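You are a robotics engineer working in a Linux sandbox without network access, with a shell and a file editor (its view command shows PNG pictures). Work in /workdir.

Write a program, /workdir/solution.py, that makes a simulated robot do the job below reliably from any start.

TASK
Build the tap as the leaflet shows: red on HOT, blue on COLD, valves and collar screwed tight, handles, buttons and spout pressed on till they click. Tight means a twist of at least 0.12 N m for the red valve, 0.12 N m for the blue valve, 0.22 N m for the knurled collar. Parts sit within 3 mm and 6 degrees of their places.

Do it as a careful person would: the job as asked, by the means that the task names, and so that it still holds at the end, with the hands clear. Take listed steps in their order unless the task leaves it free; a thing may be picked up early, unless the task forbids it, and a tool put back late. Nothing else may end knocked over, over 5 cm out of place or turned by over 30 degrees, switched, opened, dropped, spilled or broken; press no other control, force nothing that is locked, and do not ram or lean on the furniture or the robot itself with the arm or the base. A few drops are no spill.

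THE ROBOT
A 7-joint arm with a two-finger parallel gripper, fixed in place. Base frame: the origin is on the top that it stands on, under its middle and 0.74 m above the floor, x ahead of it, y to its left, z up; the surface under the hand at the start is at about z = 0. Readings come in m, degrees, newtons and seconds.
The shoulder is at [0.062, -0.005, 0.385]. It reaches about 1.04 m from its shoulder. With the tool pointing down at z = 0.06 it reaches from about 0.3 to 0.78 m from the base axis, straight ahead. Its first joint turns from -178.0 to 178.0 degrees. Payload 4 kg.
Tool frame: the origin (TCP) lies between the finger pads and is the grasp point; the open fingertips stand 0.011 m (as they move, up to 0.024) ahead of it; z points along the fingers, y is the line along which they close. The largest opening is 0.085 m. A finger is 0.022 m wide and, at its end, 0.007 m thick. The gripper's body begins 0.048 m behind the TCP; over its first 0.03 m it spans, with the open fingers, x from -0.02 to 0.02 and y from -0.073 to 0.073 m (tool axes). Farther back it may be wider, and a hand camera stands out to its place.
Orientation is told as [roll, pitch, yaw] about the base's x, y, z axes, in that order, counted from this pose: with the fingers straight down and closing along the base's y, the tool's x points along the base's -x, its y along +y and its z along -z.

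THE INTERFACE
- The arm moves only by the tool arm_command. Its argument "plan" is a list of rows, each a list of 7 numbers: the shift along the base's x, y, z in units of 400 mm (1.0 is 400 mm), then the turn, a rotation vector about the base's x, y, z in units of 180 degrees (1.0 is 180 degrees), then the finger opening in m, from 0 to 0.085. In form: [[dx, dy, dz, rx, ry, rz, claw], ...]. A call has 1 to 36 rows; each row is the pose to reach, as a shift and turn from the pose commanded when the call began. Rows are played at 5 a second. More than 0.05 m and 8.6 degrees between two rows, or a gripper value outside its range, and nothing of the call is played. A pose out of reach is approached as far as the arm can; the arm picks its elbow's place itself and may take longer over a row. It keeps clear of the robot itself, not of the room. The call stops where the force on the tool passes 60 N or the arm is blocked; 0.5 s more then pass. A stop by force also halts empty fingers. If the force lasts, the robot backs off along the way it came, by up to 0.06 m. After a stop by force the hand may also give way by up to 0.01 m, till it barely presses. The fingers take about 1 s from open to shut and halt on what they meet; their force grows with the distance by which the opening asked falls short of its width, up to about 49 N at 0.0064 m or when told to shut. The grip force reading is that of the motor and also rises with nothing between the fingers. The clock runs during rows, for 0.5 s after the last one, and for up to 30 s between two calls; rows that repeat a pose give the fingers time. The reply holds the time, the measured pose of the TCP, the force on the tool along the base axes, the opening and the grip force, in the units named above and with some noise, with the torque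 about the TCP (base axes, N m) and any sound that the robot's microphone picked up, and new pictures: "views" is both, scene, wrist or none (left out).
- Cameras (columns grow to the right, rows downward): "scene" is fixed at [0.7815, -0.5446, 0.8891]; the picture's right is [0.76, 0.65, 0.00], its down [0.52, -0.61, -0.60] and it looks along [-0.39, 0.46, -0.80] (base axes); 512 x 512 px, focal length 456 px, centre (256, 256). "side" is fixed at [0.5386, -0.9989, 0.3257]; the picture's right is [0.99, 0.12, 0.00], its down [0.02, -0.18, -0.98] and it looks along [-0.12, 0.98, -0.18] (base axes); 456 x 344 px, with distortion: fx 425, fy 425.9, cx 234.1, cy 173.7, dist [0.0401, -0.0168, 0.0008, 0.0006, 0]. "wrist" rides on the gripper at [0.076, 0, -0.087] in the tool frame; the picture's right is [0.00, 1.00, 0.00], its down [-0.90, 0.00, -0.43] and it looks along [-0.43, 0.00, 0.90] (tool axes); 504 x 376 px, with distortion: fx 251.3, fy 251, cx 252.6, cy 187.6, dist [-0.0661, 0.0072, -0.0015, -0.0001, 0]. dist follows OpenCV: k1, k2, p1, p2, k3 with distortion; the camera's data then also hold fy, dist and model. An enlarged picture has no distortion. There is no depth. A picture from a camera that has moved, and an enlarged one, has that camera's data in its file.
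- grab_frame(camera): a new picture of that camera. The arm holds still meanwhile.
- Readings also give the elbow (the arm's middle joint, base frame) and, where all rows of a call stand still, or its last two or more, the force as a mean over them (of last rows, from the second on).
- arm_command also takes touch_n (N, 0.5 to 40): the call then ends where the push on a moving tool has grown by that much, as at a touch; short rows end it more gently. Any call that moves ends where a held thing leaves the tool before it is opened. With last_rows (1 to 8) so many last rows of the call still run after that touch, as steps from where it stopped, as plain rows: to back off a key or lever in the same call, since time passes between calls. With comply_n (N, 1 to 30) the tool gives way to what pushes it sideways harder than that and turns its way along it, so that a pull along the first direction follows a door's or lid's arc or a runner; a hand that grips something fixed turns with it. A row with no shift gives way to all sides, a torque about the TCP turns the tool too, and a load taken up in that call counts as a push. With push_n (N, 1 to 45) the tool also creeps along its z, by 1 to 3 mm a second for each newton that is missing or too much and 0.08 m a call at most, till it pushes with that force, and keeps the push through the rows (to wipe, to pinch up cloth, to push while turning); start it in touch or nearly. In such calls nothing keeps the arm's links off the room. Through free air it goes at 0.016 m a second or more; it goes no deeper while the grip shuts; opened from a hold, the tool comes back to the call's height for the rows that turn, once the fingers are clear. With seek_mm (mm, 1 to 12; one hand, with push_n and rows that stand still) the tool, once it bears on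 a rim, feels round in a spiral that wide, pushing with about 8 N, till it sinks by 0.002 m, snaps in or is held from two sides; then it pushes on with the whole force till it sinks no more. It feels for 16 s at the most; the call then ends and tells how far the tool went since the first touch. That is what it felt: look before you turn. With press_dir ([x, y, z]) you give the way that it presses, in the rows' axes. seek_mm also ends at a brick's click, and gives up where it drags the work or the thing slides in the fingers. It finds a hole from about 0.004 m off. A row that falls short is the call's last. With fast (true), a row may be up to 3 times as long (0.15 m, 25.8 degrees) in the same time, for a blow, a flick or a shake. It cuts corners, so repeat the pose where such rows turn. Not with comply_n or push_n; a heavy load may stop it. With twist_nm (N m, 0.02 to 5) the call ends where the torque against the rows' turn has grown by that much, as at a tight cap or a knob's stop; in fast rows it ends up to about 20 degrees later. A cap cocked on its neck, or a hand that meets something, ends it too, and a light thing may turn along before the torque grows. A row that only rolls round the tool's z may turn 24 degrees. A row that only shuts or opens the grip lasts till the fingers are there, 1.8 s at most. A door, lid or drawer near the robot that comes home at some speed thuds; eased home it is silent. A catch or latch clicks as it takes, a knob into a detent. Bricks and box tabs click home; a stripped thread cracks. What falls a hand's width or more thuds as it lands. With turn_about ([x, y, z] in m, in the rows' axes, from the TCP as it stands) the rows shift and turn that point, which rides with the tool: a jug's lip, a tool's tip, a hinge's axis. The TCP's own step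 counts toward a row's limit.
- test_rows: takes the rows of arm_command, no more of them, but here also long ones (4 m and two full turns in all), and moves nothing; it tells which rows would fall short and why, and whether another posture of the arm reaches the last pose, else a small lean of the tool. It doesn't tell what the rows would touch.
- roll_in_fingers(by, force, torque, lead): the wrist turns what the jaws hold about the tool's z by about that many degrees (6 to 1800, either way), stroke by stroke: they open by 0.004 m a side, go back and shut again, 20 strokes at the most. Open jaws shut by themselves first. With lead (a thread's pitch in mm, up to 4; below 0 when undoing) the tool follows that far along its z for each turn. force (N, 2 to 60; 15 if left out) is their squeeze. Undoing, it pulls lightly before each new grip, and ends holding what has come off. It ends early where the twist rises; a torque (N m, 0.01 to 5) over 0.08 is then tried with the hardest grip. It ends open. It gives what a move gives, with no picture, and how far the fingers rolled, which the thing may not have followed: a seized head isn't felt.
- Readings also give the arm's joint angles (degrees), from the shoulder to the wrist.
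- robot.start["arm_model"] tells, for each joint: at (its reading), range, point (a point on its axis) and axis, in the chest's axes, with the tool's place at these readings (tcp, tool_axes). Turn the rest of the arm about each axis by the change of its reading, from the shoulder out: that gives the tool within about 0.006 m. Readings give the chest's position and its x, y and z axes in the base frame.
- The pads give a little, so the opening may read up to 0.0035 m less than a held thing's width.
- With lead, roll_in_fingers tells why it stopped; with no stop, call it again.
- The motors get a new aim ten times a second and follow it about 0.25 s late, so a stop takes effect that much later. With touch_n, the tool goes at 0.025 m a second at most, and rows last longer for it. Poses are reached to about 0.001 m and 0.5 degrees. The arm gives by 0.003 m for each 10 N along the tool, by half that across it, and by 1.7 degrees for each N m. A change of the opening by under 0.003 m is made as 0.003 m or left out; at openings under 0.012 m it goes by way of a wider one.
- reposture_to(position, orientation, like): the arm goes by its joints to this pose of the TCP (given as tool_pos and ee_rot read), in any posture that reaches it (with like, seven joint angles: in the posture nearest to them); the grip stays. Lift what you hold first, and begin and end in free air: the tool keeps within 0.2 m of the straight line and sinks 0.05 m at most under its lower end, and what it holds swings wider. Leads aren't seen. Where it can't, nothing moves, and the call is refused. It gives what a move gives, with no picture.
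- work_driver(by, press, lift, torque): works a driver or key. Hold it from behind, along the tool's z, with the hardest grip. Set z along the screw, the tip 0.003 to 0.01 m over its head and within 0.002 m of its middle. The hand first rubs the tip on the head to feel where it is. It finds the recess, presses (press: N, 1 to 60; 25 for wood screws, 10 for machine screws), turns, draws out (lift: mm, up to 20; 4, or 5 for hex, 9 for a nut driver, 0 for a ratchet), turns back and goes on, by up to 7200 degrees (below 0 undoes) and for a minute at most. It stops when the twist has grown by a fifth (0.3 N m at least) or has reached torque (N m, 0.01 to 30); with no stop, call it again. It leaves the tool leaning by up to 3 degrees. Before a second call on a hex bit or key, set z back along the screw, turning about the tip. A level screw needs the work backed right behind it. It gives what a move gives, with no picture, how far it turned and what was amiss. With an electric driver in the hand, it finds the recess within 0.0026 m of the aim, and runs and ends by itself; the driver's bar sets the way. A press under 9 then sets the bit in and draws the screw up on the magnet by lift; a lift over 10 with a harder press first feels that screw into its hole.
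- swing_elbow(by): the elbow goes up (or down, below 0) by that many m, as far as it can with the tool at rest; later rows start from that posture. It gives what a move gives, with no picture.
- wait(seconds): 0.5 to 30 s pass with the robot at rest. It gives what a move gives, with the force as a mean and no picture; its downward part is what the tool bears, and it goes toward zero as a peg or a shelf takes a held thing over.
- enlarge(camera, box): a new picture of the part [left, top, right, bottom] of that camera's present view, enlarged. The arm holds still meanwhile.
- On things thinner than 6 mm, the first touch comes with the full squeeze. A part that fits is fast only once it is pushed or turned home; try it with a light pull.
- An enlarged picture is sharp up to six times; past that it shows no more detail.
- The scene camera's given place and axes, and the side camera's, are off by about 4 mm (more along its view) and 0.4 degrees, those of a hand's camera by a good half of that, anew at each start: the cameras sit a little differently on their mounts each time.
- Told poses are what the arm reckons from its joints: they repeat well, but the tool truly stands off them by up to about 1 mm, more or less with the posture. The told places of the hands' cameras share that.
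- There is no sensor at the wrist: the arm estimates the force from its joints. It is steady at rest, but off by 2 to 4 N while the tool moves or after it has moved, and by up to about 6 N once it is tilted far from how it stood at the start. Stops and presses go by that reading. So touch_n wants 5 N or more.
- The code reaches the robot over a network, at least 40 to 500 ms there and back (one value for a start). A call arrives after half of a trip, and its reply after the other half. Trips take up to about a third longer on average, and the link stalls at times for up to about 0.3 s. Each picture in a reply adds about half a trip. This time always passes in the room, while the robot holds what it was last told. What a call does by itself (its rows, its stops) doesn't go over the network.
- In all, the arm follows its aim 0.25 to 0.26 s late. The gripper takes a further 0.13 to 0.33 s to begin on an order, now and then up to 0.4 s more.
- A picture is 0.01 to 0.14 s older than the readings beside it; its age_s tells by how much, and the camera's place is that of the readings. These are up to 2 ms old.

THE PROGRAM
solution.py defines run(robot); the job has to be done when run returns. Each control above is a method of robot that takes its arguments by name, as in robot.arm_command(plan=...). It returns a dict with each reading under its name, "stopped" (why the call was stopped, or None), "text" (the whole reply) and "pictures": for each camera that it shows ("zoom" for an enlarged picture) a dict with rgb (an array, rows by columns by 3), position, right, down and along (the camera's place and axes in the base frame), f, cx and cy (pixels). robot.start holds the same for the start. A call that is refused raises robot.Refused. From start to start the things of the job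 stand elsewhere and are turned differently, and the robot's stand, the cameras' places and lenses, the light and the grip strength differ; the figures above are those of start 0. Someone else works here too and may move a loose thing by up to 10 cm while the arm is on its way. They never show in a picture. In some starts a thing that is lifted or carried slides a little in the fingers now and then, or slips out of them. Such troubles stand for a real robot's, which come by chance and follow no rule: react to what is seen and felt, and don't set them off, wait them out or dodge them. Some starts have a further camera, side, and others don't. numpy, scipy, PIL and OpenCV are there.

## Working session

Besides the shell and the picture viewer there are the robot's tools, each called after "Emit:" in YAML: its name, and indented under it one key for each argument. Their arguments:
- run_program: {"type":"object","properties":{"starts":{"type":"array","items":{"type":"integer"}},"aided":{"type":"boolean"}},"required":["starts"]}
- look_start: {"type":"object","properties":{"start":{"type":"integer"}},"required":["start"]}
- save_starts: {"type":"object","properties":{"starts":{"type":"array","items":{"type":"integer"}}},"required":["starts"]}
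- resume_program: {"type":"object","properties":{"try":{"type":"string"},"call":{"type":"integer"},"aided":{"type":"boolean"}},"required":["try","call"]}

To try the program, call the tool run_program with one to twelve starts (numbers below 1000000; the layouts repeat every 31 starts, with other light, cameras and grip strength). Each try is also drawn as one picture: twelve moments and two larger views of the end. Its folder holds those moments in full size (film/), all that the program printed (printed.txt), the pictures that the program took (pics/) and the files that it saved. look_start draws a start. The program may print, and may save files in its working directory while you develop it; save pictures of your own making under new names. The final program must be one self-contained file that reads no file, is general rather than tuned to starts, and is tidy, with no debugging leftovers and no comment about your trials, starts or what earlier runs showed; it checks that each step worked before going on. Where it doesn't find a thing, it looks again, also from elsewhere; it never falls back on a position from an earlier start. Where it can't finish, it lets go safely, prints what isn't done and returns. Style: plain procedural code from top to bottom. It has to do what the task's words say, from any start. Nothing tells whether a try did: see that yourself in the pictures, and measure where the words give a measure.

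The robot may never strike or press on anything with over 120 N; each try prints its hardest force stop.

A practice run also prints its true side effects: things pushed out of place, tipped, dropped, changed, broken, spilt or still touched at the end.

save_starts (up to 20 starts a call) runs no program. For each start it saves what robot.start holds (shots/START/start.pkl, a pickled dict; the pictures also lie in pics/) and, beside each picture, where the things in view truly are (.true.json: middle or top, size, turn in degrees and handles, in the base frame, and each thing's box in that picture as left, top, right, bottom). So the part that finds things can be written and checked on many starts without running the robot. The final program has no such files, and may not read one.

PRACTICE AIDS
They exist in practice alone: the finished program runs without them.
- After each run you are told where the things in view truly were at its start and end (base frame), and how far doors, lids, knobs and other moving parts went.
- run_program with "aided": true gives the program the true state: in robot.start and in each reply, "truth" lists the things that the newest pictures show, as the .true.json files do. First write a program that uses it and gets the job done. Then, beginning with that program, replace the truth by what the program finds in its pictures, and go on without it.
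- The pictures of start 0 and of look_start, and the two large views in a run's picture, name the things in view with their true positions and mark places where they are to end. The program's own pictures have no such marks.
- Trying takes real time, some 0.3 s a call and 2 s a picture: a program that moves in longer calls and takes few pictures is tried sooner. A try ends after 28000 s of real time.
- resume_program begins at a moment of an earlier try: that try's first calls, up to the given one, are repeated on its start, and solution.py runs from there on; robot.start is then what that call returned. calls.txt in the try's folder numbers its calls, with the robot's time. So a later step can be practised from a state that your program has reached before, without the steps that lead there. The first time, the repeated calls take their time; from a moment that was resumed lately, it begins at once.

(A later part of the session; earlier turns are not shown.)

```bash
cd /workdir && awk '/=== install blue button/,/=== install liner/' runs/058_start162/log.txt | grep -E "letter|INSPECT|LETGO|FASTEN" | cut -c1-150
cat src/*.py > solution.py && python -m py_compile solution.py && wc -l solution.py && awk 'length>120' solution.py | wc -l; grep -nE "open\(|\.save|imwrite|pickle|truth|import |print\(|TODO|start [0-9]|trial" solution.py; python -m pyflakes solution.py 2>&1 | head; sed -n 1,40p solution.py
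```

```text
[ 665 c311 r614  cpu84 ]     letter (171, np.float32(0.9520816))
[ 670 c314 r618  cpu85 ]     letter (2, np.float32(0.95119673))
[ 684 c323 r632  cpu86 ]     letter (-1, np.float32(0.9376708))
[ 687 c325 r635  cpu87 ]   LETGO blue button on COLD (90.0 -0.0 112.0 | yaw 0.0 tilt 0.0)
[ 692 c330 r639  cpu87 ]     letter (6, np.float32(0.95275617))
[ 692 c330 r639  cpu87 ]   INSPECT blue button on COLD (89.6 -0.5 111.2 | yaw 5.7 tilt 0.6)
[ 697 c334 r644  cpu88 ]     letter (0, np.float32(0.9527371))
[ 697 c334 r644  cpu88 ]   INSPECT blue button on COLD (89.6 -0.7 111.5 | yaw 5.8 tilt 0.5)
[ 703 c337 r649  cpu89 ]     letter (-2, np.float32(0.95333123))
[ 703 c337 r649  cpu89 ]   INSPECT blue button on COLD (90.1 -0.7 111.6 | yaw 3.5 tilt 0.5)
[ 710 c341 r655  cpu89 ]   FASTEN blue button on COLD True (90.1 -0.7 110.8 | yaw 3.5 tilt 0.5)
[ 712 c344 r657  cpu90 ]     letter (1, np.float32(0.9584672))
[ 712 c344 r657  cpu90 ]   INSPECT blue button on COLD (90.5 -0.5 110.7 | yaw 3.4 tilt 0.6)
1908 solution.py
0
7:import itertools
8:import math
9:import re
10:from types import SimpleNamespace
12:import cv2
13:import numpy as np
14:from scipy.spatial import KDTree
15:from scipy.spatial.transform import Rotation
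1134:        print(f'looking: {mishap}')
1864:            print(f'{part.name}: {mishap}')
1906:            print(mishap)
1908:    print('Not done: ' + ', '.join(missing) if missing else 'The tap is built.')
python3.13: No module named pyflakes
"""Assemble the kitchen tap as its leaflet shows.

Shapes are given in mm; everything else is in m and degrees. A pose is a 4 x 4 matrix.
The tap's frame has its origin on the table under the middle column, x towards COLD and
y away from the labels. A part's frame has z along its axis, from the end that goes in first.
"""
import itertools
import math
import re
from types import SimpleNamespace

import cv2
import numpy as np
from scipy.spatial import KDTree
from scipy.spatial.transform import Rotation

MM = 0.001
X, Y, Z = np.eye(3)


# ---------------------------------------------------------------- poses

def shift(*vector):
    pose = np.eye(4)
    pose[:3, 3] = np.ravel(vector)
    return pose


def turn(axis, degrees):
    pose = np.eye(4)
    pose[:3, :3] = cv2.Rodrigues(np.asarray(axis, float) * math.radians(degrees))[0]
    return pose


def turn_about(point, axis, degrees):
    return shift(point) @ turn(axis, degrees) @ shift(-point)


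def inverse(pose):
    return np.linalg.inv(pose)
```

Emit:
run_program:
  starts: [168,169,170,171,172,173,174,175,176,177,178,179]

```text
start 168: the program ran to its end; ended at 911 s after 392 calls; force stops 0; side effects: none; picture: runs/059_start168/film.png
truly, at the start (base frame, m): valve shroud middle [0.627, -0.128, 0.01], turned -35.0 degrees; valve shroud middle [0.581, -0.422, 0.01], turned -42.0 degrees; white spout liner middle [0.581, 0.074, 0.016], turned 176.0 degrees; red valve middle [0.61, -0.213, 0.012], turned 145.0 degrees; red cross handle middle [0.358, 0.002, 0.011], turned -78.0 degrees; red index button middle [0.662, -0.298, 0.008], turned -170.0 degrees; blue valve middle [0.761, -0.249, 0.012], turned -170.0 degrees; blue cross handle middle [0.258, -0.271, 0.011], turned 44.0 degrees; blue index button middle [0.276, -0.116, 0.008], turned 83.0 degrees; knurled collar middle [0.444, -0.147, 0.012], turned -15.0 degrees; swan neck spout middle [0.738, -0.465, 0.081], turned 135.0 degrees; leaflet middle [0.404, -0.528, 0.133], turned 147.0 degrees
truly, at the end (base frame, m): valve shroud middle [0.622, -0.354, 0.08], turned -89.0 degrees; valve shroud middle [0.495, -0.227, 0.08], turned -30.0 degrees; white spout liner middle [0.559, -0.29, 0.075], turned 150.0 degrees; red valve middle [0.622, -0.354, 0.078], turned 105.0 degrees; red cross handle middle [0.622, -0.354, 0.104], turned -45.0 degrees; red index button middle [0.622, -0.354, 0.118], turned -44.0 degrees; blue valve middle [0.495, -0.226, 0.078], turned -180.0 degrees; blue cross handle middle [0.495, -0.226, 0.104], turned 45.0 degrees; blue index button middle [0.495, -0.226, 0.118], turned 134.0 degrees; knurled collar middle [0.559, -0.29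, 0.083], turned -18.0 degrees; swan neck spout middle [0.594, -0.255, 0.131], turned 135.0 degrees; leaflet middle [0.404, -0.528, 0.133], turned 147.0 degrees
liner: the held thing left the tool; the commanded pose is now the measured one
liner: it slipped out of the fingers
The tap is built.

start 169: the program ran to its end; ended at 928 s after 424 calls; force stops 0; side effects: none; picture: runs/059_start169/film.png
truly, at the start (base frame, m): valve shroud middle [0.491, 0.255, 0.01], turned -89.0 degrees; valve shroud middle [0.765, 0.165, 0.01], turned 166.0 degrees; white spout liner middle [0.388, 0.221, 0.016], turned 1.0 degrees; red valve middle [0.264, 0.1, 0.012], turned -17.0 degrees; red cross handle middle [0.645, 0.333, 0.011], turned -13.0 degrees; red index button middle [0.835, 0.207, 0.008], turned 10.0 degrees; blue valve middle [0.567, 0.115, 0.012], turned -180.0 degrees; blue cross handle middle [0.718, 0.399, 0.011], turned 94.0 degrees; blue index button middle [0.604, 0.508, 0.008], turned 30.0 degrees; knurled collar middle [0.734, 0.264, 0.012], turned -92.0 degrees; swan neck spout middle [0.313, -0.03, 0.081], turned 45.0 degrees
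truly, at the end (base frame, m): valve shroud middle [0.552, 0.212, 0.08], turned -89.0 degrees; valve shroud middle [0.425, 0.085, 0.08], turned 111.0 degrees; white spout liner middle [0.488, 0.149, 0.075], turned 0.0 degrees; red valve middle [0.424, 0.085, 0.078], turned -15.0 degrees; red cross handle middle [0.424, 0.085, 0.104], turned -45.0 degrees; red index button middle [0.424, 0.085, 0.118], turned 45.0 degrees; blue valve middle [0.551, 0.212, 0.078], turned -134.0 degrees; blue cross handle middle [0.551, 0.212, 0.104], turned 45.0 degrees; blue index button middle [0.551, 0.212, 0.118], turned 47.0 degrees; knurled collar middle [0.488, 0.149, 0.083], turned -63.0 degrees; swan neck spout middle [0.523, 0.113, 0.131], turned 44.0 degrees; leaflet middle [0.318, 0.373, 0.133], turned 42.0 degrees
The tap is built.

start 170: the program ran to its end; ended at 856 s after 387 calls; force stops 0; side effects: none; picture: runs/059_start170/film.png
truly, at the start (base frame, m): valve shroud middle [0.833, 0.337, 0.01], turned -155.0 degrees; valve shroud middle [0.397, 0.044, 0.01], turned -61.0 degrees; white spout liner middle [0.767, 0.193, 0.016], turned -38.0 degrees; red valve middle [0.407, 0.246, 0.013], turned -79.0 degrees; red cross handle middle [0.457, 0.342, 0.011], turned -141.0 degrees; red index button middle [0.67, 0.312, 0.008], turned 53.0 degrees; blue valve middle [0.623, 0.19, 0.012], turned -15.0 degrees; blue cross handle middle [0.55, 0.444, 0.011], turned 162.0 degrees; blue index button middle [0.679, 0.09, 0.008], turned 137.0 degrees; knurled collar middle [0.525, 0.126, 0.012], turned 178.0 degrees; swan neck spout middle [0.313, 0.04, 0.081], turned 45.0 degrees; leaflet middle [0.296, 0.464, 0.133], turned 33.0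 degrees
truly, at the end (base frame, m): valve shroud middle [0.424, 0.156, 0.08], turned -88.0 degrees; valve shroud middle [0.552, 0.283, 0.08], turned -10.0 degrees; white spout liner middle [0.488, 0.219, 0.076], turned -51.0 degrees; red valve middle [0.424, 0.156, 0.078], turned -180.0 degrees; red cross handle middle [0.424, 0.156, 0.104], turned -135.0 degrees; red index button middle [0.424, 0.156, 0.118], turned 48.0 degrees; blue valve middle [0.552, 0.283, 0.078], turned 76.0 degrees; blue cross handle middle [0.552, 0.283, 0.104], turned 135.0 degrees; blue index button middle [0.552, 0.283, 0.118], turned 45.0 degrees; knurled collar middle [0.488, 0.219, 0.083], turned -163.0 degrees; swan neck spout middle [0.523, 0.184, 0.131], turned 45.0 degrees; leaflet middle [0.296, 0.464, 0.133], turned 33.0 degrees
The tap is built.

start 171: the program ran to its end; ended at 930 s after 422 calls; force stops 0; side effects: none; picture: runs/059_start171/film.png
truly, at the start (base frame, m): valve shroud middle [0.579, 0.326, 0.01], turned -111.0 degrees; valve shroud middle [0.781, 0.459, 0.01], turned 21.0 degrees; white spout liner middle [0.293, 0.154, 0.016], turned -20.0 degrees; red valve middle [0.592, -0.073, 0.012], turned 147.0 degrees; red cross handle middle [0.454, 0.23, 0.011], turned -99.0 degrees; red index button middle [0.709, 0.181, 0.008], turned 115.0 degrees; blue valve middle [0.507, -0.087, 0.012], turned -157.0 degrees; blue cross handle middle [0.612, 0.089, 0.011], turned 57.0 degrees; blue index button middle [0.592, 0.158, 0.008], turned 157.0 degrees; knurled collar middle [0.666, 0.365, 0.012], turned 80.0 degrees; swan neck spout middle [0.313, -0.031, 0.081], turned 45.0 degrees; leaflet middle [0.288, 0.353,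 0.133], turned 43.0 degrees
truly, at the end (base frame, m): valve shroud middle [0.552, 0.212, 0.08], turned -132.0 degrees; valve shroud middle [0.425, 0.084, 0.08], turned -73.0 degrees; white spout liner middle [0.488, 0.149, 0.076], turned -16.0 degrees; red valve middle [0.424, 0.085, 0.078], turned -179.0 degrees; red cross handle middle [0.424, 0.085, 0.104], turned -135.0 degrees; red index button middle [0.424, 0.085, 0.118], turned 47.0 degrees; blue valve middle [0.552, 0.212, 0.078], turned 165.0 degrees; blue cross handle middle [0.552, 0.212, 0.104], turned 45.0 degrees; blue index button middle [0.552, 0.212, 0.118], turned 47.0 degrees; knurled collar middle [0.488, 0.148, 0.083], turned 112.0 degrees; swan neck spout middle [0.523, 0.113, 0.131], turned 45.0 degrees; leaflet middle [0.288, 0.353, 0.133], turned 43.0 degrees
shroud on HOT: it is not where it was
The tap is built.

start 172: the program ran to its end; ended at 899 s after 379 calls; force stops 0; side effects: none; picture: runs/059_start172/film.png
truly, at the start (base frame, m): valve shroud middle [0.572, 0.279, 0.01], turned 75.0 degrees; valve shroud middle [0.456, 0.295, 0.01], turned -176.0 degrees; white spout liner middle [0.696, 0.022, 0.016], turned -32.0 degrees; red valve middle [0.426, 0.138, 0.012], turned 62.0 degrees; red cross handle middle [0.788, 0.267, 0.011], turned -26.0 degrees; red index button middle [0.344, 0.34, 0.008], turned -74.0 degrees; blue valve middle [0.364, -0.002, 0.012], turned 94.0 degrees; blue cross handle middle [0.613, 0.093, 0.011], turned -35.0 degrees; blue index button middle [0.832, 0.078, 0.008], turned -138.0 degrees; knurled collar middle [0.727, 0.1, 0.012], turned -173.0 degrees; swan neck spout middle [0.25, 0.207, 0.081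], turned 0.0 degrees; leaflet middle [0.506, 0.478, 0.133], turned 0.0 degrees
truly, at the end (base frame, m): valve shroud middle [0.59, 0.211, 0.08], turned 87.0 degrees; valve shroud middle [0.41, 0.211, 0.08], turned 152.0 degrees; white spout liner middle [0.5, 0.21, 0.075], turned 15.0 degrees; red valve middle [0.41, 0.21, 0.078], turned 180.0 degrees; red cross handle middle [0.41, 0.21, 0.104], turned 0.0 degrees; red index button middle [0.41, 0.21, 0.118], turned 178.0 degrees; blue valve middle [0.59, 0.21, 0.078], turned 90.0 degrees; blue cross handle middle [0.59, 0.21, 0.104], turned 0.0 degrees; blue index button middle [0.59, 0.21, 0.118], turned 1.0 degrees; knurled collar middle [0.5, 0.21, 0.083], turned 161.0 degrees; swan neck spout middle [0.5, 0.16, 0.131], turned 0.0 degrees; leaflet middle [0.506, 0.478, 0.133], turned 0.0 degrees
The tap is built.

start 173: the program ran to its end; ended at 826 s after 377 calls; force stops 0; side effects: none; picture: runs/059_start173/film.png
truly, at the start (base frame, m): valve shroud middle [0.503, 0.459, 0.01], turned 86.0 degrees; valve shroud middle [0.372, 0.402, 0.01], turned 20.0 degrees; white spout liner middle [0.498, 0.162, 0.016], turned -142.0 degrees; red valve middle [0.247, 0.392, 0.012], turned 148.0 degrees; red cross handle middle [0.721, 0.062, 0.011], turned -43.0 degrees; red index button middle [0.479, 0.11, 0.008], turned 149.0 degrees; blue valve middle [0.398, 0.209, 0.012], turned -107.0 degrees; blue cross handle middle [0.653, 0.247, 0.011], turned -71.0 degrees; blue index button middle [0.776, 0.201, 0.008], turned -167.0 degrees; knurled collar middle [0.57, 0.149, 0.012], turned 49.0 degrees; swan neck spout middle [0.15, 0.307, 0.081], turned 0.0 degrees
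truly, at the end (base frame, m): valve shroud middle [0.49, 0.309, 0.08], turned 111.0 degrees; valve shroud middle [0.31, 0.31, 0.08], turned -29.0 degrees; white spout liner middle [0.4, 0.31, 0.076], turned -105.0 degrees; red valve middle [0.31, 0.31, 0.078], turned -165.0 degrees; red cross handle middle [0.31, 0.31, 0.104], turned 0.0 degrees; red index button middle [0.31, 0.31, 0.118], turned -177.0 degrees; blue valve middle [0.49, 0.31, 0.078], turned -179.0 degrees; blue cross handle middle [0.49, 0.31, 0.104], turned -90.0 degrees; blue index button middle [0.49, 0.31, 0.118], turned 2.0 degrees; knurled collar middle [0.4, 0.31, 0.083], turned 53.0 degrees; swan neck spout middle [0.4, 0.26, 0.131], turned 0.0 degrees; leaflet middle [0.362, 0.618, 0.133], turned 0.0 degrees
The tap is built.

start 174: the program ran to its end; ended at 872 s after 392 calls; force stops 0; side effects: none; picture: runs/059_start174/film.png
truly, at the start (base frame, m): valve shroud middle [0.63, -0.246, 0.01], turned 153.0 degrees; valve shroud middle [0.279, -0.219, 0.01], turned 14.0 degrees; white spout liner middle [0.428, 0.1, 0.016], turned 81.0 degrees; red valve middle [0.516, -0.174, 0.012], turned 59.0 degrees; red cross handle middle [0.747, -0.172, 0.011], turned -30.0 degrees; red index button middle [0.617, -0.072, 0.008], turned 101.0 degrees; blue valve middle [0.438, -0.127, 0.012], turned 24.0 degrees; blue cross handle middle [0.725, -0.286, 0.011], turned 48.0 degrees; blue index button middle [0.715, -0.383, 0.008], turned 134.0 degrees; knurled collar middle [0.464, -0.272, 0.012], turned -31.0 degrees; swan neck spout middle [0.323, 0.111, 0.081], turned -45.0 degrees
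truly, at the end (base frame, m): valve shroud middle [0.439, -0.001, 0.08], turned -142.0 degrees; valve shroud middle [0.566, -0.127, 0.08], turned 83.0 degrees; white spout liner middle [0.502, -0.064, 0.075], turned 46.0 degrees; red valve middle [0.438, 0.0, 0.078], turned 150.0 degrees; red cross handle middle [0.438, 0.0, 0.104], turned -45.0 degrees; red index button middle [0.438, 0.0, 0.118], turned 135.0 degrees; blue valve middle [0.566, -0.127, 0.078], turned 31.0 degrees; blue cross handle middle [0.566, -0.127, 0.104], turned 45.0 degrees; blue index button middle [0.566, -0.127, 0.118], turned -47.0 degrees; knurled collar middle [0.502, -0.064, 0.083], turned 8.0 degrees; swan neck spout middle [0.467, -0.099, 0.131], turned -45.0 degrees; leaflet middle [0.599, 0.166, 0.133], turned -44.0 degrees
The tap is built.

start 175: the program ran to its end; ended at 30 s after 18 calls; force stops 0; side effects: none; picture: runs/059_start175/film.png
truly, at the start (base frame, m): valve shroud middle [0.415, 0.111, 0.01], turned -62.0 degrees; valve shroud middle [0.573, 0.045, 0.01], turned -162.0 degrees; white spout liner middle [0.724, 0.24, 0.016], turned -34.0 degrees; red valve middle [0.49, -0.032, 0.012], turned -82.0 degrees; red cross handle middle [0.867, 0.149, 0.011], turned -6.0 degrees; red index button middle [0.466, 0.241, 0.008], turned 113.0 degrees; blue valve middle [0.492, -0.208, 0.012], turned -83.0 degrees; blue cross handle middle [0.639, 0.349, 0.011], turned -112.0 degrees; blue index button middle [0.782, 0.249, 0.008], turned 44.0 degrees; knurled collar middle [0.643, 0.098, 0.012], turned 91.0 degrees; swan neck spout middle [0.313, -0.101, 0.081], turned 45.0 degrees
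truly, at the end (base frame, m): valve shroud middle [0.415, 0.111, 0.01], turned -62.0 degrees; valve shroud middle [0.573, 0.045, 0.01], turned -162.0 degrees; white spout liner middle [0.724, 0.24, 0.016], turned -34.0 degrees; red valve middle [0.49, -0.032, 0.012], turned -82.0 degrees; red cross handle middle [0.867, 0.149, 0.011], turned -6.0 degrees; red index button middle [0.466, 0.241, 0.008], turned 113.0 degrees; blue valve middle [0.492, -0.208, 0.012], turned -83.0 degrees; blue cross handle middle [0.639, 0.349, 0.011], turned -112.0 degrees; blue index button middle [0.782, 0.249, 0.008], turned 44.0 degrees; knurled collar middle [0.643, 0.098, 0.012], turned 91.0 degrees; swan neck spout middle [0.313, -0.101, 0.081], turned 45.0 degrees
the tap was not found
Not done: red valve on HOT, blue valve on COLD, shroud on HOT, shroud on COLD, red handle on HOT, blue handle on COLD, red button on HOT, blue button on COLD, liner, collar, spout

start 176: the program ran to its end; ended at 1041 s after 476 calls; force stops 0; side effects: none; picture: runs/059_start176/film.png
truly, at the start (base frame, m): valve shroud middle [0.754, 0.221, 0.01], turned -68.0 degrees; valve shroud middle [0.606, 0.101, 0.01], turned 144.0 degrees; white spout liner middle [0.683, 0.171, 0.016], turned 165.0 degrees; red valve middle [0.5, 0.259, 0.012], turned 130.0 degrees; red cross handle middle [0.676, 0.059, 0.011], turned 127.0 degrees; red index button middle [0.636, -0.033, 0.008], turned 24.0 degrees; blue valve middle [0.318, 0.046, 0.012], turned -63.0 degrees; blue cross handle middle [0.713, 0.536, 0.011], turned 104.0 degrees; blue index button middle [0.67, 0.291, 0.008], turned -26.0 degrees; knurled collar middle [0.539, -0.081, 0.012], turned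 78.0 degrees; swan neck spout middle [0.313, -0.03, 0.081], turned 45.0 degrees
truly, at the end (base frame, m): valve shroud middle [0.424, 0.084, 0.08], turned -10.0 degrees; valve shroud middle [0.551, 0.212, 0.08], turned -170.0 degrees; white spout liner middle [0.488, 0.149, 0.076], turned 125.0 degrees; red valve middle [0.424, 0.085, 0.078], turned 180.0 degrees; red cross handle middle [0.424, 0.085, 0.104], turned 135.0 degrees; red index button middle [0.424, 0.085, 0.118], turned 46.0 degrees; blue valve middle [0.551, 0.212, 0.078], turned 15.0 degrees; blue cross handle middle [0.551, 0.212, 0.104], turned 45.0 degrees; blue index button middle [0.551, 0.212, 0.118], turned 44.0 degrees; knurled collar middle [0.488, 0.149, 0.083], turned 89.0 degrees; swan neck spout middle [0.524, 0.114, 0.131], turned 45.0 degrees; leaflet middle [0.286, 0.373, 0.133], turned 42.0 degrees
The tap is built.

start 177: the program ran to its end; ended at 1451 s after 573 calls; force stops 0; side effects: none; picture: runs/059_start177/film.png
truly, at the start (base frame, m): valve shroud middle [0.25, 0.458, 0.01], turned 47.0 degrees; valve shroud middle [0.376, 0.292, 0.01], turned 61.0 degrees; white spout liner middle [0.536, 0.118, 0.016], turned 40.0 degrees; red valve middle [0.769, 0.37, 0.012], turned -12.0 degrees; red cross handle middle [0.33, 0.106, 0.011], turned 48.0 degrees; red index button middle [0.468, 0.278, 0.008], turned 82.0 degrees; blue valve middle [0.789, 0.1, 0.012], turned 10.0 degrees; blue cross handle middle [0.119, 0.25, 0.011], turned -42.0 degrees; blue index button middle [0.301, 0.193, 0.008], turned -114.0 degrees; knurled collar middle [0.237, 0.257, 0.012], turned -50.0 degrees; swan neck spout middle [0.75, 0.194, 0.081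], turned -180.0 degrees; leaflet middle [0.454, -0.122, 0.133], turned -167.0 degrees
truly, at the end (base frame, m): valve shroud middle [0.591, 0.191, 0.08], turned -61.0 degrees; valve shroud middle [0.411, 0.19, 0.08], turned 28.0 degrees; white spout liner middle [0.5, 0.19, 0.076], turned 58.0 degrees; red valve middle [0.59, 0.19, 0.078], turned 60.0 degrees; red cross handle middle [0.59, 0.19, 0.104], turned 0.0 degrees; red index button middle [0.59, 0.19, 0.118], turned -2.0 degrees; blue valve middle [0.41, 0.19, 0.078], turned -2.0 degrees; blue cross handle middle [0.41, 0.19, 0.104], turned -90.0 degrees; blue index button middle [0.41, 0.19, 0.118], turned -179.0 degrees; knurled collar middle [0.5, 0.19, 0.083], turned -47.0 degrees; swan neck spout middle [0.501, 0.24, 0.131], turned 179.0 degrees; leaflet middle [0.454, -0.122, 0.133], turned -167.0 degrees
shroud on HOT: the held thing left the tool; the commanded pose is now the measured one
shroud on HOT: it slipped out of the fingers
shroud on HOT: it sits differently in the fingers
shroud on HOT: stopped in row 3: the held thing left the tool; the commanded pose is now the measured one
shroud on HOT: it slipped out of the fingers
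collar: stopped in row 3: the held thing left the tool; the commanded pose is now the measured one
collar: it slipped out of the fingers
The tap is built.

start 178: the program ran to its end; ended at 1165 s after 500 calls; force stops 0; side effects: none; picture: runs/059_start178/film.png
truly, at the start (base frame, m): valve shroud middle [0.495, -0.198, 0.01], turned -35.0 degrees; valve shroud middle [0.466, -0.131, 0.01], turned 134.0 degrees; white spout liner middle [0.699, -0.261, 0.016], turned 96.0 degrees; red valve middle [0.222, 0.013, 0.013], turned -74.0 degrees; red cross handle middle [0.588, -0.308, 0.011], turned 70.0 degrees; red index button middle [0.327, -0.212, 0.008], turned -118.0 degrees; blue valve middle [0.483, 0.084, 0.012], turned -138.0 degrees; blue cross handle middle [0.874, -0.219, 0.011], turned -139.0 degrees; blue index button middle [0.693, -0.347, 0.008], turned 107.0 degrees; knurled collar middle [0.762, -0.431, 0.012], turned 11.0 degrees; swan neck spout middle [0.323, 0.111, 0.081], turned -45.0 degrees
truly, at the end (base frame, m): valve shroud middle [0.439, -0.001, 0.08], turned -47.0 degrees; valve shroud middle [0.566, -0.128, 0.08], turned 136.0 degrees; white spout liner middle [0.502, -0.064, 0.076], turned 46.0 degrees; red valve middle [0.438, 0.0, 0.078], turned 1.0 degrees; red cross handle middle [0.438, 0.0, 0.104], turned 135.0 degrees; red index button middle [0.438, 0.0, 0.118], turned -46.0 degrees; blue valve middle [0.566, -0.127, 0.078], turned -179.0 degrees; blue cross handle middle [0.566, -0.127, 0.104], turned 133.0 degrees; blue index button middle [0.566, -0.127, 0.118], turned -47.0 degrees; knurled collar middle [0.502, -0.064, 0.083], turned 73.0 degrees; swan neck spout middle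 [0.466, -0.098, 0.131], turned -46.0 degrees; leaflet middle [0.609, 0.149, 0.133], turned -47.0 degrees
The tap is built.

start 179: the program ran to its end; ended at 916 s after 402 calls; force stops 0; side effects: none; picture: runs/059_start179/film.png
truly, at the start (base frame, m): valve shroud middle [0.357, 0.077, 0.01], turned -64.0 degrees; valve shroud middle [0.176, 0.429, 0.01], turned -24.0 degrees; white spout liner middle [0.393, 0.567, 0.016], turned -47.0 degrees; red valve middle [0.116, 0.56, 0.012], turned 17.0 degrees; red cross handle middle [0.422, 0.447, 0.011], turned -131.0 degrees; red index button middle [0.124, 0.675, 0.008], turned -52.0 degrees; blue valve middle [0.237, 0.558, 0.012], turned 144.0 degrees; blue cross handle middle [0.321, 0.247, 0.011], turned -96.0 degrees; blue index button middle [0.237, 0.361, 0.008], turned -155.0 degrees; knurled collar middle [0.038, 0.47, 0.012], turned -87.0 degrees; swan neck spout middle [0.307, 0.75, 0.081], turned -90.0 degrees
truly, at the end (base frame, m): valve shroud middle [0.311, 0.41, 0.08], turned -73.0 degrees; valve shroud middle [0.311, 0.591, 0.08], turned -40.0 degrees; white spout liner middle [0.31, 0.5, 0.075], turned -27.0 degrees; red valve middle [0.31, 0.59, 0.078], turned 121.0 degrees; red cross handle middle [0.31, 0.59, 0.104], turned -91.0 degrees; red index button middle [0.31, 0.59, 0.118], turned -90.0 degrees; blue valve middle [0.31, 0.41, 0.078], turned 30.0 degrees; blue cross handle middle [0.31, 0.41, 0.104], turned -90.0 degrees; blue index button middle [0.31, 0.41, 0.118], turned -89.0 degrees; knurled collar middle [0.31, 0.5, 0.083], turned -144.0 degrees; swan neck spout middle [0.26, 0.5, 0.131], turned -90.0 degrees; leaflet middle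 [0.609, 0.415, 0.133], turned -99.0 degrees
The tap is built.
```

```bash
cd /workdir && cp solution.py old/solution_059.py && cat runs/059_start175/calls.txt && ls runs/059_start175/pics && cat src/e_look.py
```

```text
1 0.4 s enlarge
2 1.5 s enlarge
3 1.8 s enlarge
4 3.1 s arm_command
5 11.6 s reposture_to
6 11.7 s enlarge
7 12.9 s enlarge
8 13.9 s arm_command
9 15.8 s reposture_to
10 18.0 s reposture_to
11 18.1 s enlarge
12 19.2 s enlarge
13 20.2 s arm_command
14 23.6 s reposture_to
15 27.0 s reposture_to
16 27.1 s enlarge
17 28.4 s enlarge
18 29.8 s arm_command
000_scene.json
000_scene.png
000_side.json
000_side.png
000_wrist.json
000_wrist.png
001_zoom.json
001_zoom.png
002_zoom.json
002_zoom.png
003_zoom.json
003_zoom.png
007_zoom.json
007_zoom.png
008_zoom.json
008_zoom.png
013_zoom.json
013_zoom.png
014_zoom.json
014_zoom.png
019_zoom.json
019_zoom.png
020_zoom.json
020_zoom.png


# ---------------------------------------------------------------- finding

LIKE_ENOUGH = 0.45


def new_camera(name, picture):
    pose = camera_pose(picture)
    return SimpleNamespace(
        mount=inverse(now.tool) @ pose if name == 'wrist' else pose, fix=np.eye(4), grey=common_colour(picture['rgb']),
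        lens=np.array([[picture['f'], 0, picture['cx']], [0, picture['f'], picture['cy']], [0, 0, 1]]),
        distortion=np.array(picture.get('dist', np.zeros(5))), size=np.array(picture['rgb'].shape[1::-1], float))


def look(name, point=None, window=0.0):
    """A new view through a camera: all of it, or a window of that height round a point."""
    camera = now.cameras[name]
    middle = half = camera.size / 2
    if point is not None:
        pose = (now.tool if name == 'wrist' else np.eye(4)) @ camera.mount @ camera.fix
        local = np.maximum(carry(inverse(pose), point), (-1, -1, 0.02))
        half = half * np.clip(window * camera.lens[0, 0] * norm(local) / local[2] ** 2 / camera.size[1], 1 / 6, 1)
        middle = cv2.projectPoints(local, np.zeros(3), np.zeros(3), camera.lens, camera.distortion)[0].ravel()
        middle = np.clip(middle, half, camera.size - half)
    box = np.clip([middle - half, middle + half], 0, camera.size).ravel()
    picture = now.robot.enlarge(camera=name, box=box.tolist())['pictures']['zoom']
    boxes = arm_boxes(now.joints, now.width)[:9 if name == 'wrist' else None] / MM
    arm = placed(joined(*[block(*box.T, PLAIN) for box in boxes]), now.tool)
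    view = new_view(picture, camera_pose(picture) @ camera.fix, camera.grey, arm)
    view.camera = name
    hide(view, arm, 2)
    return view


def other_meshes(*left_out):
    meshes = [placed(thing.rough, thing.pose) for thing in known_things(*left_out)]
    if now.held and all(now.held is not thing for thing in left_out):
        meshes.append(placed(now.held.rough, now.tool @ now.hold))
    return meshes


def on_table(points):
    if now.tap.pose is None:
        return norm(points) < 1.1
    return (abs(carry(inverse(now.tap.pose), points)[:, :2]) < (0.65, 0.42)).all(1)


def likeness(views, thing, pose, play, start, axes=np.eye(4)):
    """Fit a thing near that pose. Returns how like the pictures it is, from 0 to 1, and the fitted pose."""
    others = other_meshes(thing)
    pose, edges = fit(views, thing.mesh, pose, play, start, axes, others)
    return min(edges, colour_match(views[0], placed(thing.mesh, pose), others) + 0.15), pose


def examine(views, thing, poses, reach):
    """The best fit for a thing that rests within reach of one of these poses, and its likeness."""
    pose = best_match(views, thing, poses, thing.step / 2, reach)[1]
    poses = [turn_about(centre_of(thing, pose), Z, yaw) @ pose for yaw in (0, -3, 3, -6, 6)]
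    pose = best_match(views, thing, poses, thing.step / 3, 2 * thing.step)[1]
    tip = {'valve': 5, 'spout': 2, 'tap': 0.1, 'leaflet': 0.1}.get(thing.kind, 1.5)
    return likeness(views, thing, pose, [4 * MM, 4 * MM, 1.5 * MM, tip, tip, 4], thing.step)


def moved_to(place, rests):
    return [shift(*place[:2], 0) @ rest for rest in rests]


def close_looks(view, thing, rests):
    """Close views of the likeliest places for a thing in a wide view, each with the poses to try there."""
    if thing.kind == 'leaflet':
        places = carry(now.tap.pose, [(x, y, 0) for x in (-0.2, 0, 0.2) for y in (0.2, 0.4)])
    else:
        places = blobs(view, thing.paint, centre_of(thing, rests[0])[2], thing.step, 0.8 * thing.reach, on_table)
    matches = best_first(best_match([view], thing, moved_to(place, rests), thing.step, thing.reach)
                         for place in places[:40])
    tried = [centre_of(other) for other in known_things() if other.size < 0.1]
    for score, pose in matches[:6]:
        centre = centre_of(thing, pose)
        if score > 0.2 and all(norm(centre - place) > 0.012 for place in tried):
            tried.append(centre)
            yield look(view.camera, centre, thing.size + 0.025), moved_to(centre, rests) if thing.size < 0.1 else [pose]


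def without_known(view, spared=()):
    for mesh in other_meshes():
        hide(view, mesh, 1, spared)
    return view


def find_in(camera, wanted):
    """Look for things in a camera's whole view, and make sure of each in a close view."""
    view = without_known(look(camera))
    for thing in wanted:
        facing = turn(Z, heading(now.tap.pose[:, 0]) if thing.kind == 'leaflet' else 0)
        for close, poses in close_looks(view, thing, [facing @ rest for rest in thing.rests]):
            score, pose = examine([close], thing, poses, 4 * thing.step)
            if score > LIKE_ENOUGH:
                thing.pose = pose
                hide(view, placed(thing.rough, pose), 1)
                break


def view_from_above(point, distance, earlier=()):
    """Take the wrist camera to where it has a free view down on a point, and another one than it had earlier.

    Returns whether it got there.
    """
    mount, points, poses, costs = now.cameras['wrist'].mount, obstacles(), [], []
    for side, tilt in itertools.product(range(-180, 180, 30), (0, 15, 30, 45, 60)):
        tool = hand_pose(point, heading(point - SHOULDER) + side, tilt) @ shift(-carry(mount, distance * Z))
        seen = carry(inverse(tool @ mount), points)
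        blocked = ((norm(seen[:, :2]) < 0.02) & (seen[:, 2] < distance - 0.03)).any()
        alike = any(angle_between((tool @ mount)[:3, 2], point - view.pose[:3, 3]) < 32 for view in earlier)
        poses.append(tool)
        costs.append(abs(side) / 90 + 4 * blocked + 8 * alike)
    try:
        go_to_any(poses, costs)
    except Mishap as mishap:
        print(f'looking: {mishap}')
        return False
    return True


def lookouts(hint=None):
    """Move the arm over more and more of the table, and name the cameras to look through meanwhile."""
    yield 'scene'
    places = [(carry(now.tap.pose, (x, y, 0)), 0.42) for y in (0.12, -0.2) for x in (0, -0.33, 0.33)]
    if hint is not None:
        places = sorted(places + [(hint * (1, 1, 0), 0.34)], key=lambda place: norm(place[0] - hint))
    for index, (place, distance) in enumerate(places):
        if view_from_above(place, distance):
            yield from ('wrist', 'scene') if index % 2 == 0 else ('wrist',)


def find(wanted):
    for camera in lookouts():
        find_in(camera, [thing for thing in wanted if thing.pose is None])
        if all(thing.pose is not None for thing in wanted):
            break


def on_column(part, point):
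    """Whether a point is at or over the top of the column that a part goes on."""
    x, y, z = carry(inverse(now.tap.pose), point)
    return math.hypot(x - part.x, y) < 0.04 and z > 0.06


def inside_tap(part, pose):
    """Whether a pose would have a part within the tap's board, or lower on a column than it can get."""
    x, y, z = carry(inverse(now.tap.pose), centre_of(part, pose))
    lowest = part.home + middle_of(part.mesh)[2] - 5 * MM if abs(x - part.x) < 0.02 else 0.07
    in_column = math.hypot(wrapped(x, 0.09), y) < 0.02 and z < lowest and part.kind != 'spout'
    return abs(x) < 0.14 and abs(y) < 0.05 and (z < 0.022 or in_column)


def refined(views, part, pose):
    """Likeness and pose of a part that is roughly in that pose in some views."""
    for degrees in (9, 6, 4):
        poses = [turn_about(centre_of(part, pose), axis, degrees) @ pose for axis in (0 * X, X, -X, Y, -Y, Z, -Z)]
        pose = search(views, part.rough, poses, part.step / 2, grid(part.step / 2, part.step, part.step))[0][1]
    return likeness(views, part, pose, [3 * MM] * 3 + [6] * 3, part.step)


def distinct(part, poses):
    """The first few of some poses that are clearly turned differently."""
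    axes, chosen = (0, 2) if part.kind == 'spout' else (2,), []
    for pose in poses:
        if all(max(angle_between(pose[:3, axis], other[:3, axis]) for axis in axes) > 33 for other in chosen):
            chosen.append(pose)
    return chosen[:5]


def pin_down(part, point):
    """Measure from two sides a part that lies near a point in any way at all, if it is there."""
    part.pose, part.last_seen, views, reach = None, point, [], 0.015 + part.size / 4
    spread_fingers(0.085)
    poses = [shift(point) @ attitude for attitude in attitudes(part)]
    for rise in (0, reach):
        if not view_from_above(point, 0.2 + part.size, views):
            return
        view = look('wrist', point, part.size + 0.07)
        views.append(view if on_column(part, point) else without_known(view, (WOOD, PLAIN)))
        matches = search(views, part.rough, poses, 0.6 * part.step, grid(part.step, reach, rise))
        poses = [pose for _, pose in matches if not inside_tap(part, pose)][:100]
    rests = moved_to(point, part.rests + part.tumbles)
    rests = [pose for _, pose in search(views, part.rough, rests, part.step / 2, grid(part.step / 2, reach))]
    fits = ([examine(views, part, [pose], part.step) for pose in distinct(part, rests)]
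            + [refined(views, part, pose) for pose in distinct(part, poses)])
    for score, pose in best_first(fits):
        if score > LIKE_ENOUGH and carry(pose, part.points)[:, 2].min() > -5 * MM and not inside_tap(part, pose):
            part.pose = pose
            break


def sightings(camera, part):
    """The two likeliest places for a part in a camera's view, however it may lie."""
    matches = []
    for close, poses in close_looks(without_known(look(camera), (WOOD, PLAIN)), part, part.rests + part.tumbles):
        matches.append(best_match([without_known(close, (WOOD, PLAIN))], part, poses, part.step / 2, 4 * part.step))
    return [centre_of(part, pose) for score, pose in best_first(matches)[:2] if score > 0.25]


def find_again(part):
    """Look for a part that was dropped or moved; first on its column, if that is where it was last."""
    hint, tried = part.last_seen, []
    if hint is not None and on_column(part, hint):
        pin_down(part, carry(now.tap.pose @ shift(part.x, 0, part.landing), middle_of(part.mesh)))
    for camera in lookouts(hint) if part.pose is None else ():
        for point in sightings(camera, part):
            if part.pose is None and all(norm(point - other) > 0.015 for other in tried):
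                tried.append(point)
                pin_down(part, point)
        if part.pose is not None:
            break
    if part.pose is None:
        part.last_seen = hint
        raise Mishap('it was not found')


def find_tap():
    """Find the tap in the scene camera's view and tell its HOT side by the labels; the arm makes way if need be."""
    tap, labels = now.tap, labels_mesh()
    for side in (None, 0, -60, 60):
        if side is not None:
            move(lifted(now.tool, max(0.4 - now.tool[2, 3], 0)))
            swing(np.array([side, -5, 0, 95, 0, 90, 0]))
        tap.pose = None
        find_in('scene', [tap])
        if tap.pose is not None:
            view = look('scene', centre_of(tap), 0.3)
            ways = [tap.pose, tap.pose @ turn(Z, 180)]
            inks = [ink_share(view, placed(labels, pose)) for pose in ways]
            if max(inks) > 2 * min(inks) + 0.03:
                tap.pose = ways[np.argmax(inks)]
                return
    tap.pose = None
    raise Mishap('the tap was not found')


def correct_camera(views, play, sway, start):
    """Fit the tap and the camera's mount together."""
    told = views[0].pose
    body = body_mesh(32) if views[0].camera == 'wrist' else now.tap.mesh
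    now.tap.pose, edges = fit(views, body, now.tap.pose, play, start, others=other_meshes(now.tap), sway=sway)
    camera = now.cameras[views[0].camera]
    camera.fix = camera.fix @ inverse(told) @ views[0].pose
    return edges


def measure_tap():
    """Look at the tap from all round, to learn its place and how the cameras truly sit."""
    tap, views = now.tap, []
    tap.pose = shift(*tap.pose[:2, 3], 0) @ turn(Z, heading(tap.pose[:, 0]))
    set_fingers(0.085)
    outwards = heading(tap.pose[:3, 3] - SHOULDER)
    for side, tilt in ((-120, 0), (0, 0), (120, 0), (60, -30)):
        options = list(itertools.product((0, -20, 20, -40, 40), (0.16, 0.2, 0.25)))
        go_to_any([hand_pose(carry(tap.pose, (0, 0, 0.06)), outwards + side + more, tilt) @ shift(0, 0, 0.06 - height)
                   for more, height in options], [abs(more) / 10 + 30 * height for more, height in options])
        if not views:
            tap.pose = best_match([look('wrist')], tap, [tap.pose], 1.5 * MM, 0.025)[1]
        views += [look('wrist', carry(tap.pose, (x, 0, 0.05)), 0.085) for x in (-0.09, 0, 0.09)]
    if correct_camera(views, [5 * MM, 5 * MM, 0, 0, 0, 1], [3 * MM] * 3 + [0.4] * 3, 3 * MM) < 0.3:
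        raise Mishap('the tap does not look as it should')
    views = [look('scene', carry(tap.pose, (x, 0, 0.03)), 0.18) for x in (-0.07, 0.07)]
    correct_camera(views, [0] * 6, [6 * MM] * 3 + [0.4] * 3, 8 * MM)


def get_to_know_the_table():
    find_tap()
    find([now.leaflet])
    measure_tap()
    if now.leaflet.pose is not None:
        score, pose = examine([look('scene')], now.leaflet, [now.leaflet.pose], 0.03)
        if score > LIKE_ENOUGH:
            now.leaflet.pose = pose
    order = ['spout', 'rack', 'handle', 'collar', 'shroud', 'valve', 'button', 'liner']
    wanted = sorted([thing for thing in now.things if thing.kind in order], key=lambda thing: order.index(thing.kind))
    find(wanted)
    if wanted[0].pose is not None:
        now.holder.pose = shift(*wanted[0].pose[:2, 3], 0) @ turn(Z, heading(wanted[0].pose[:, 0]))
```

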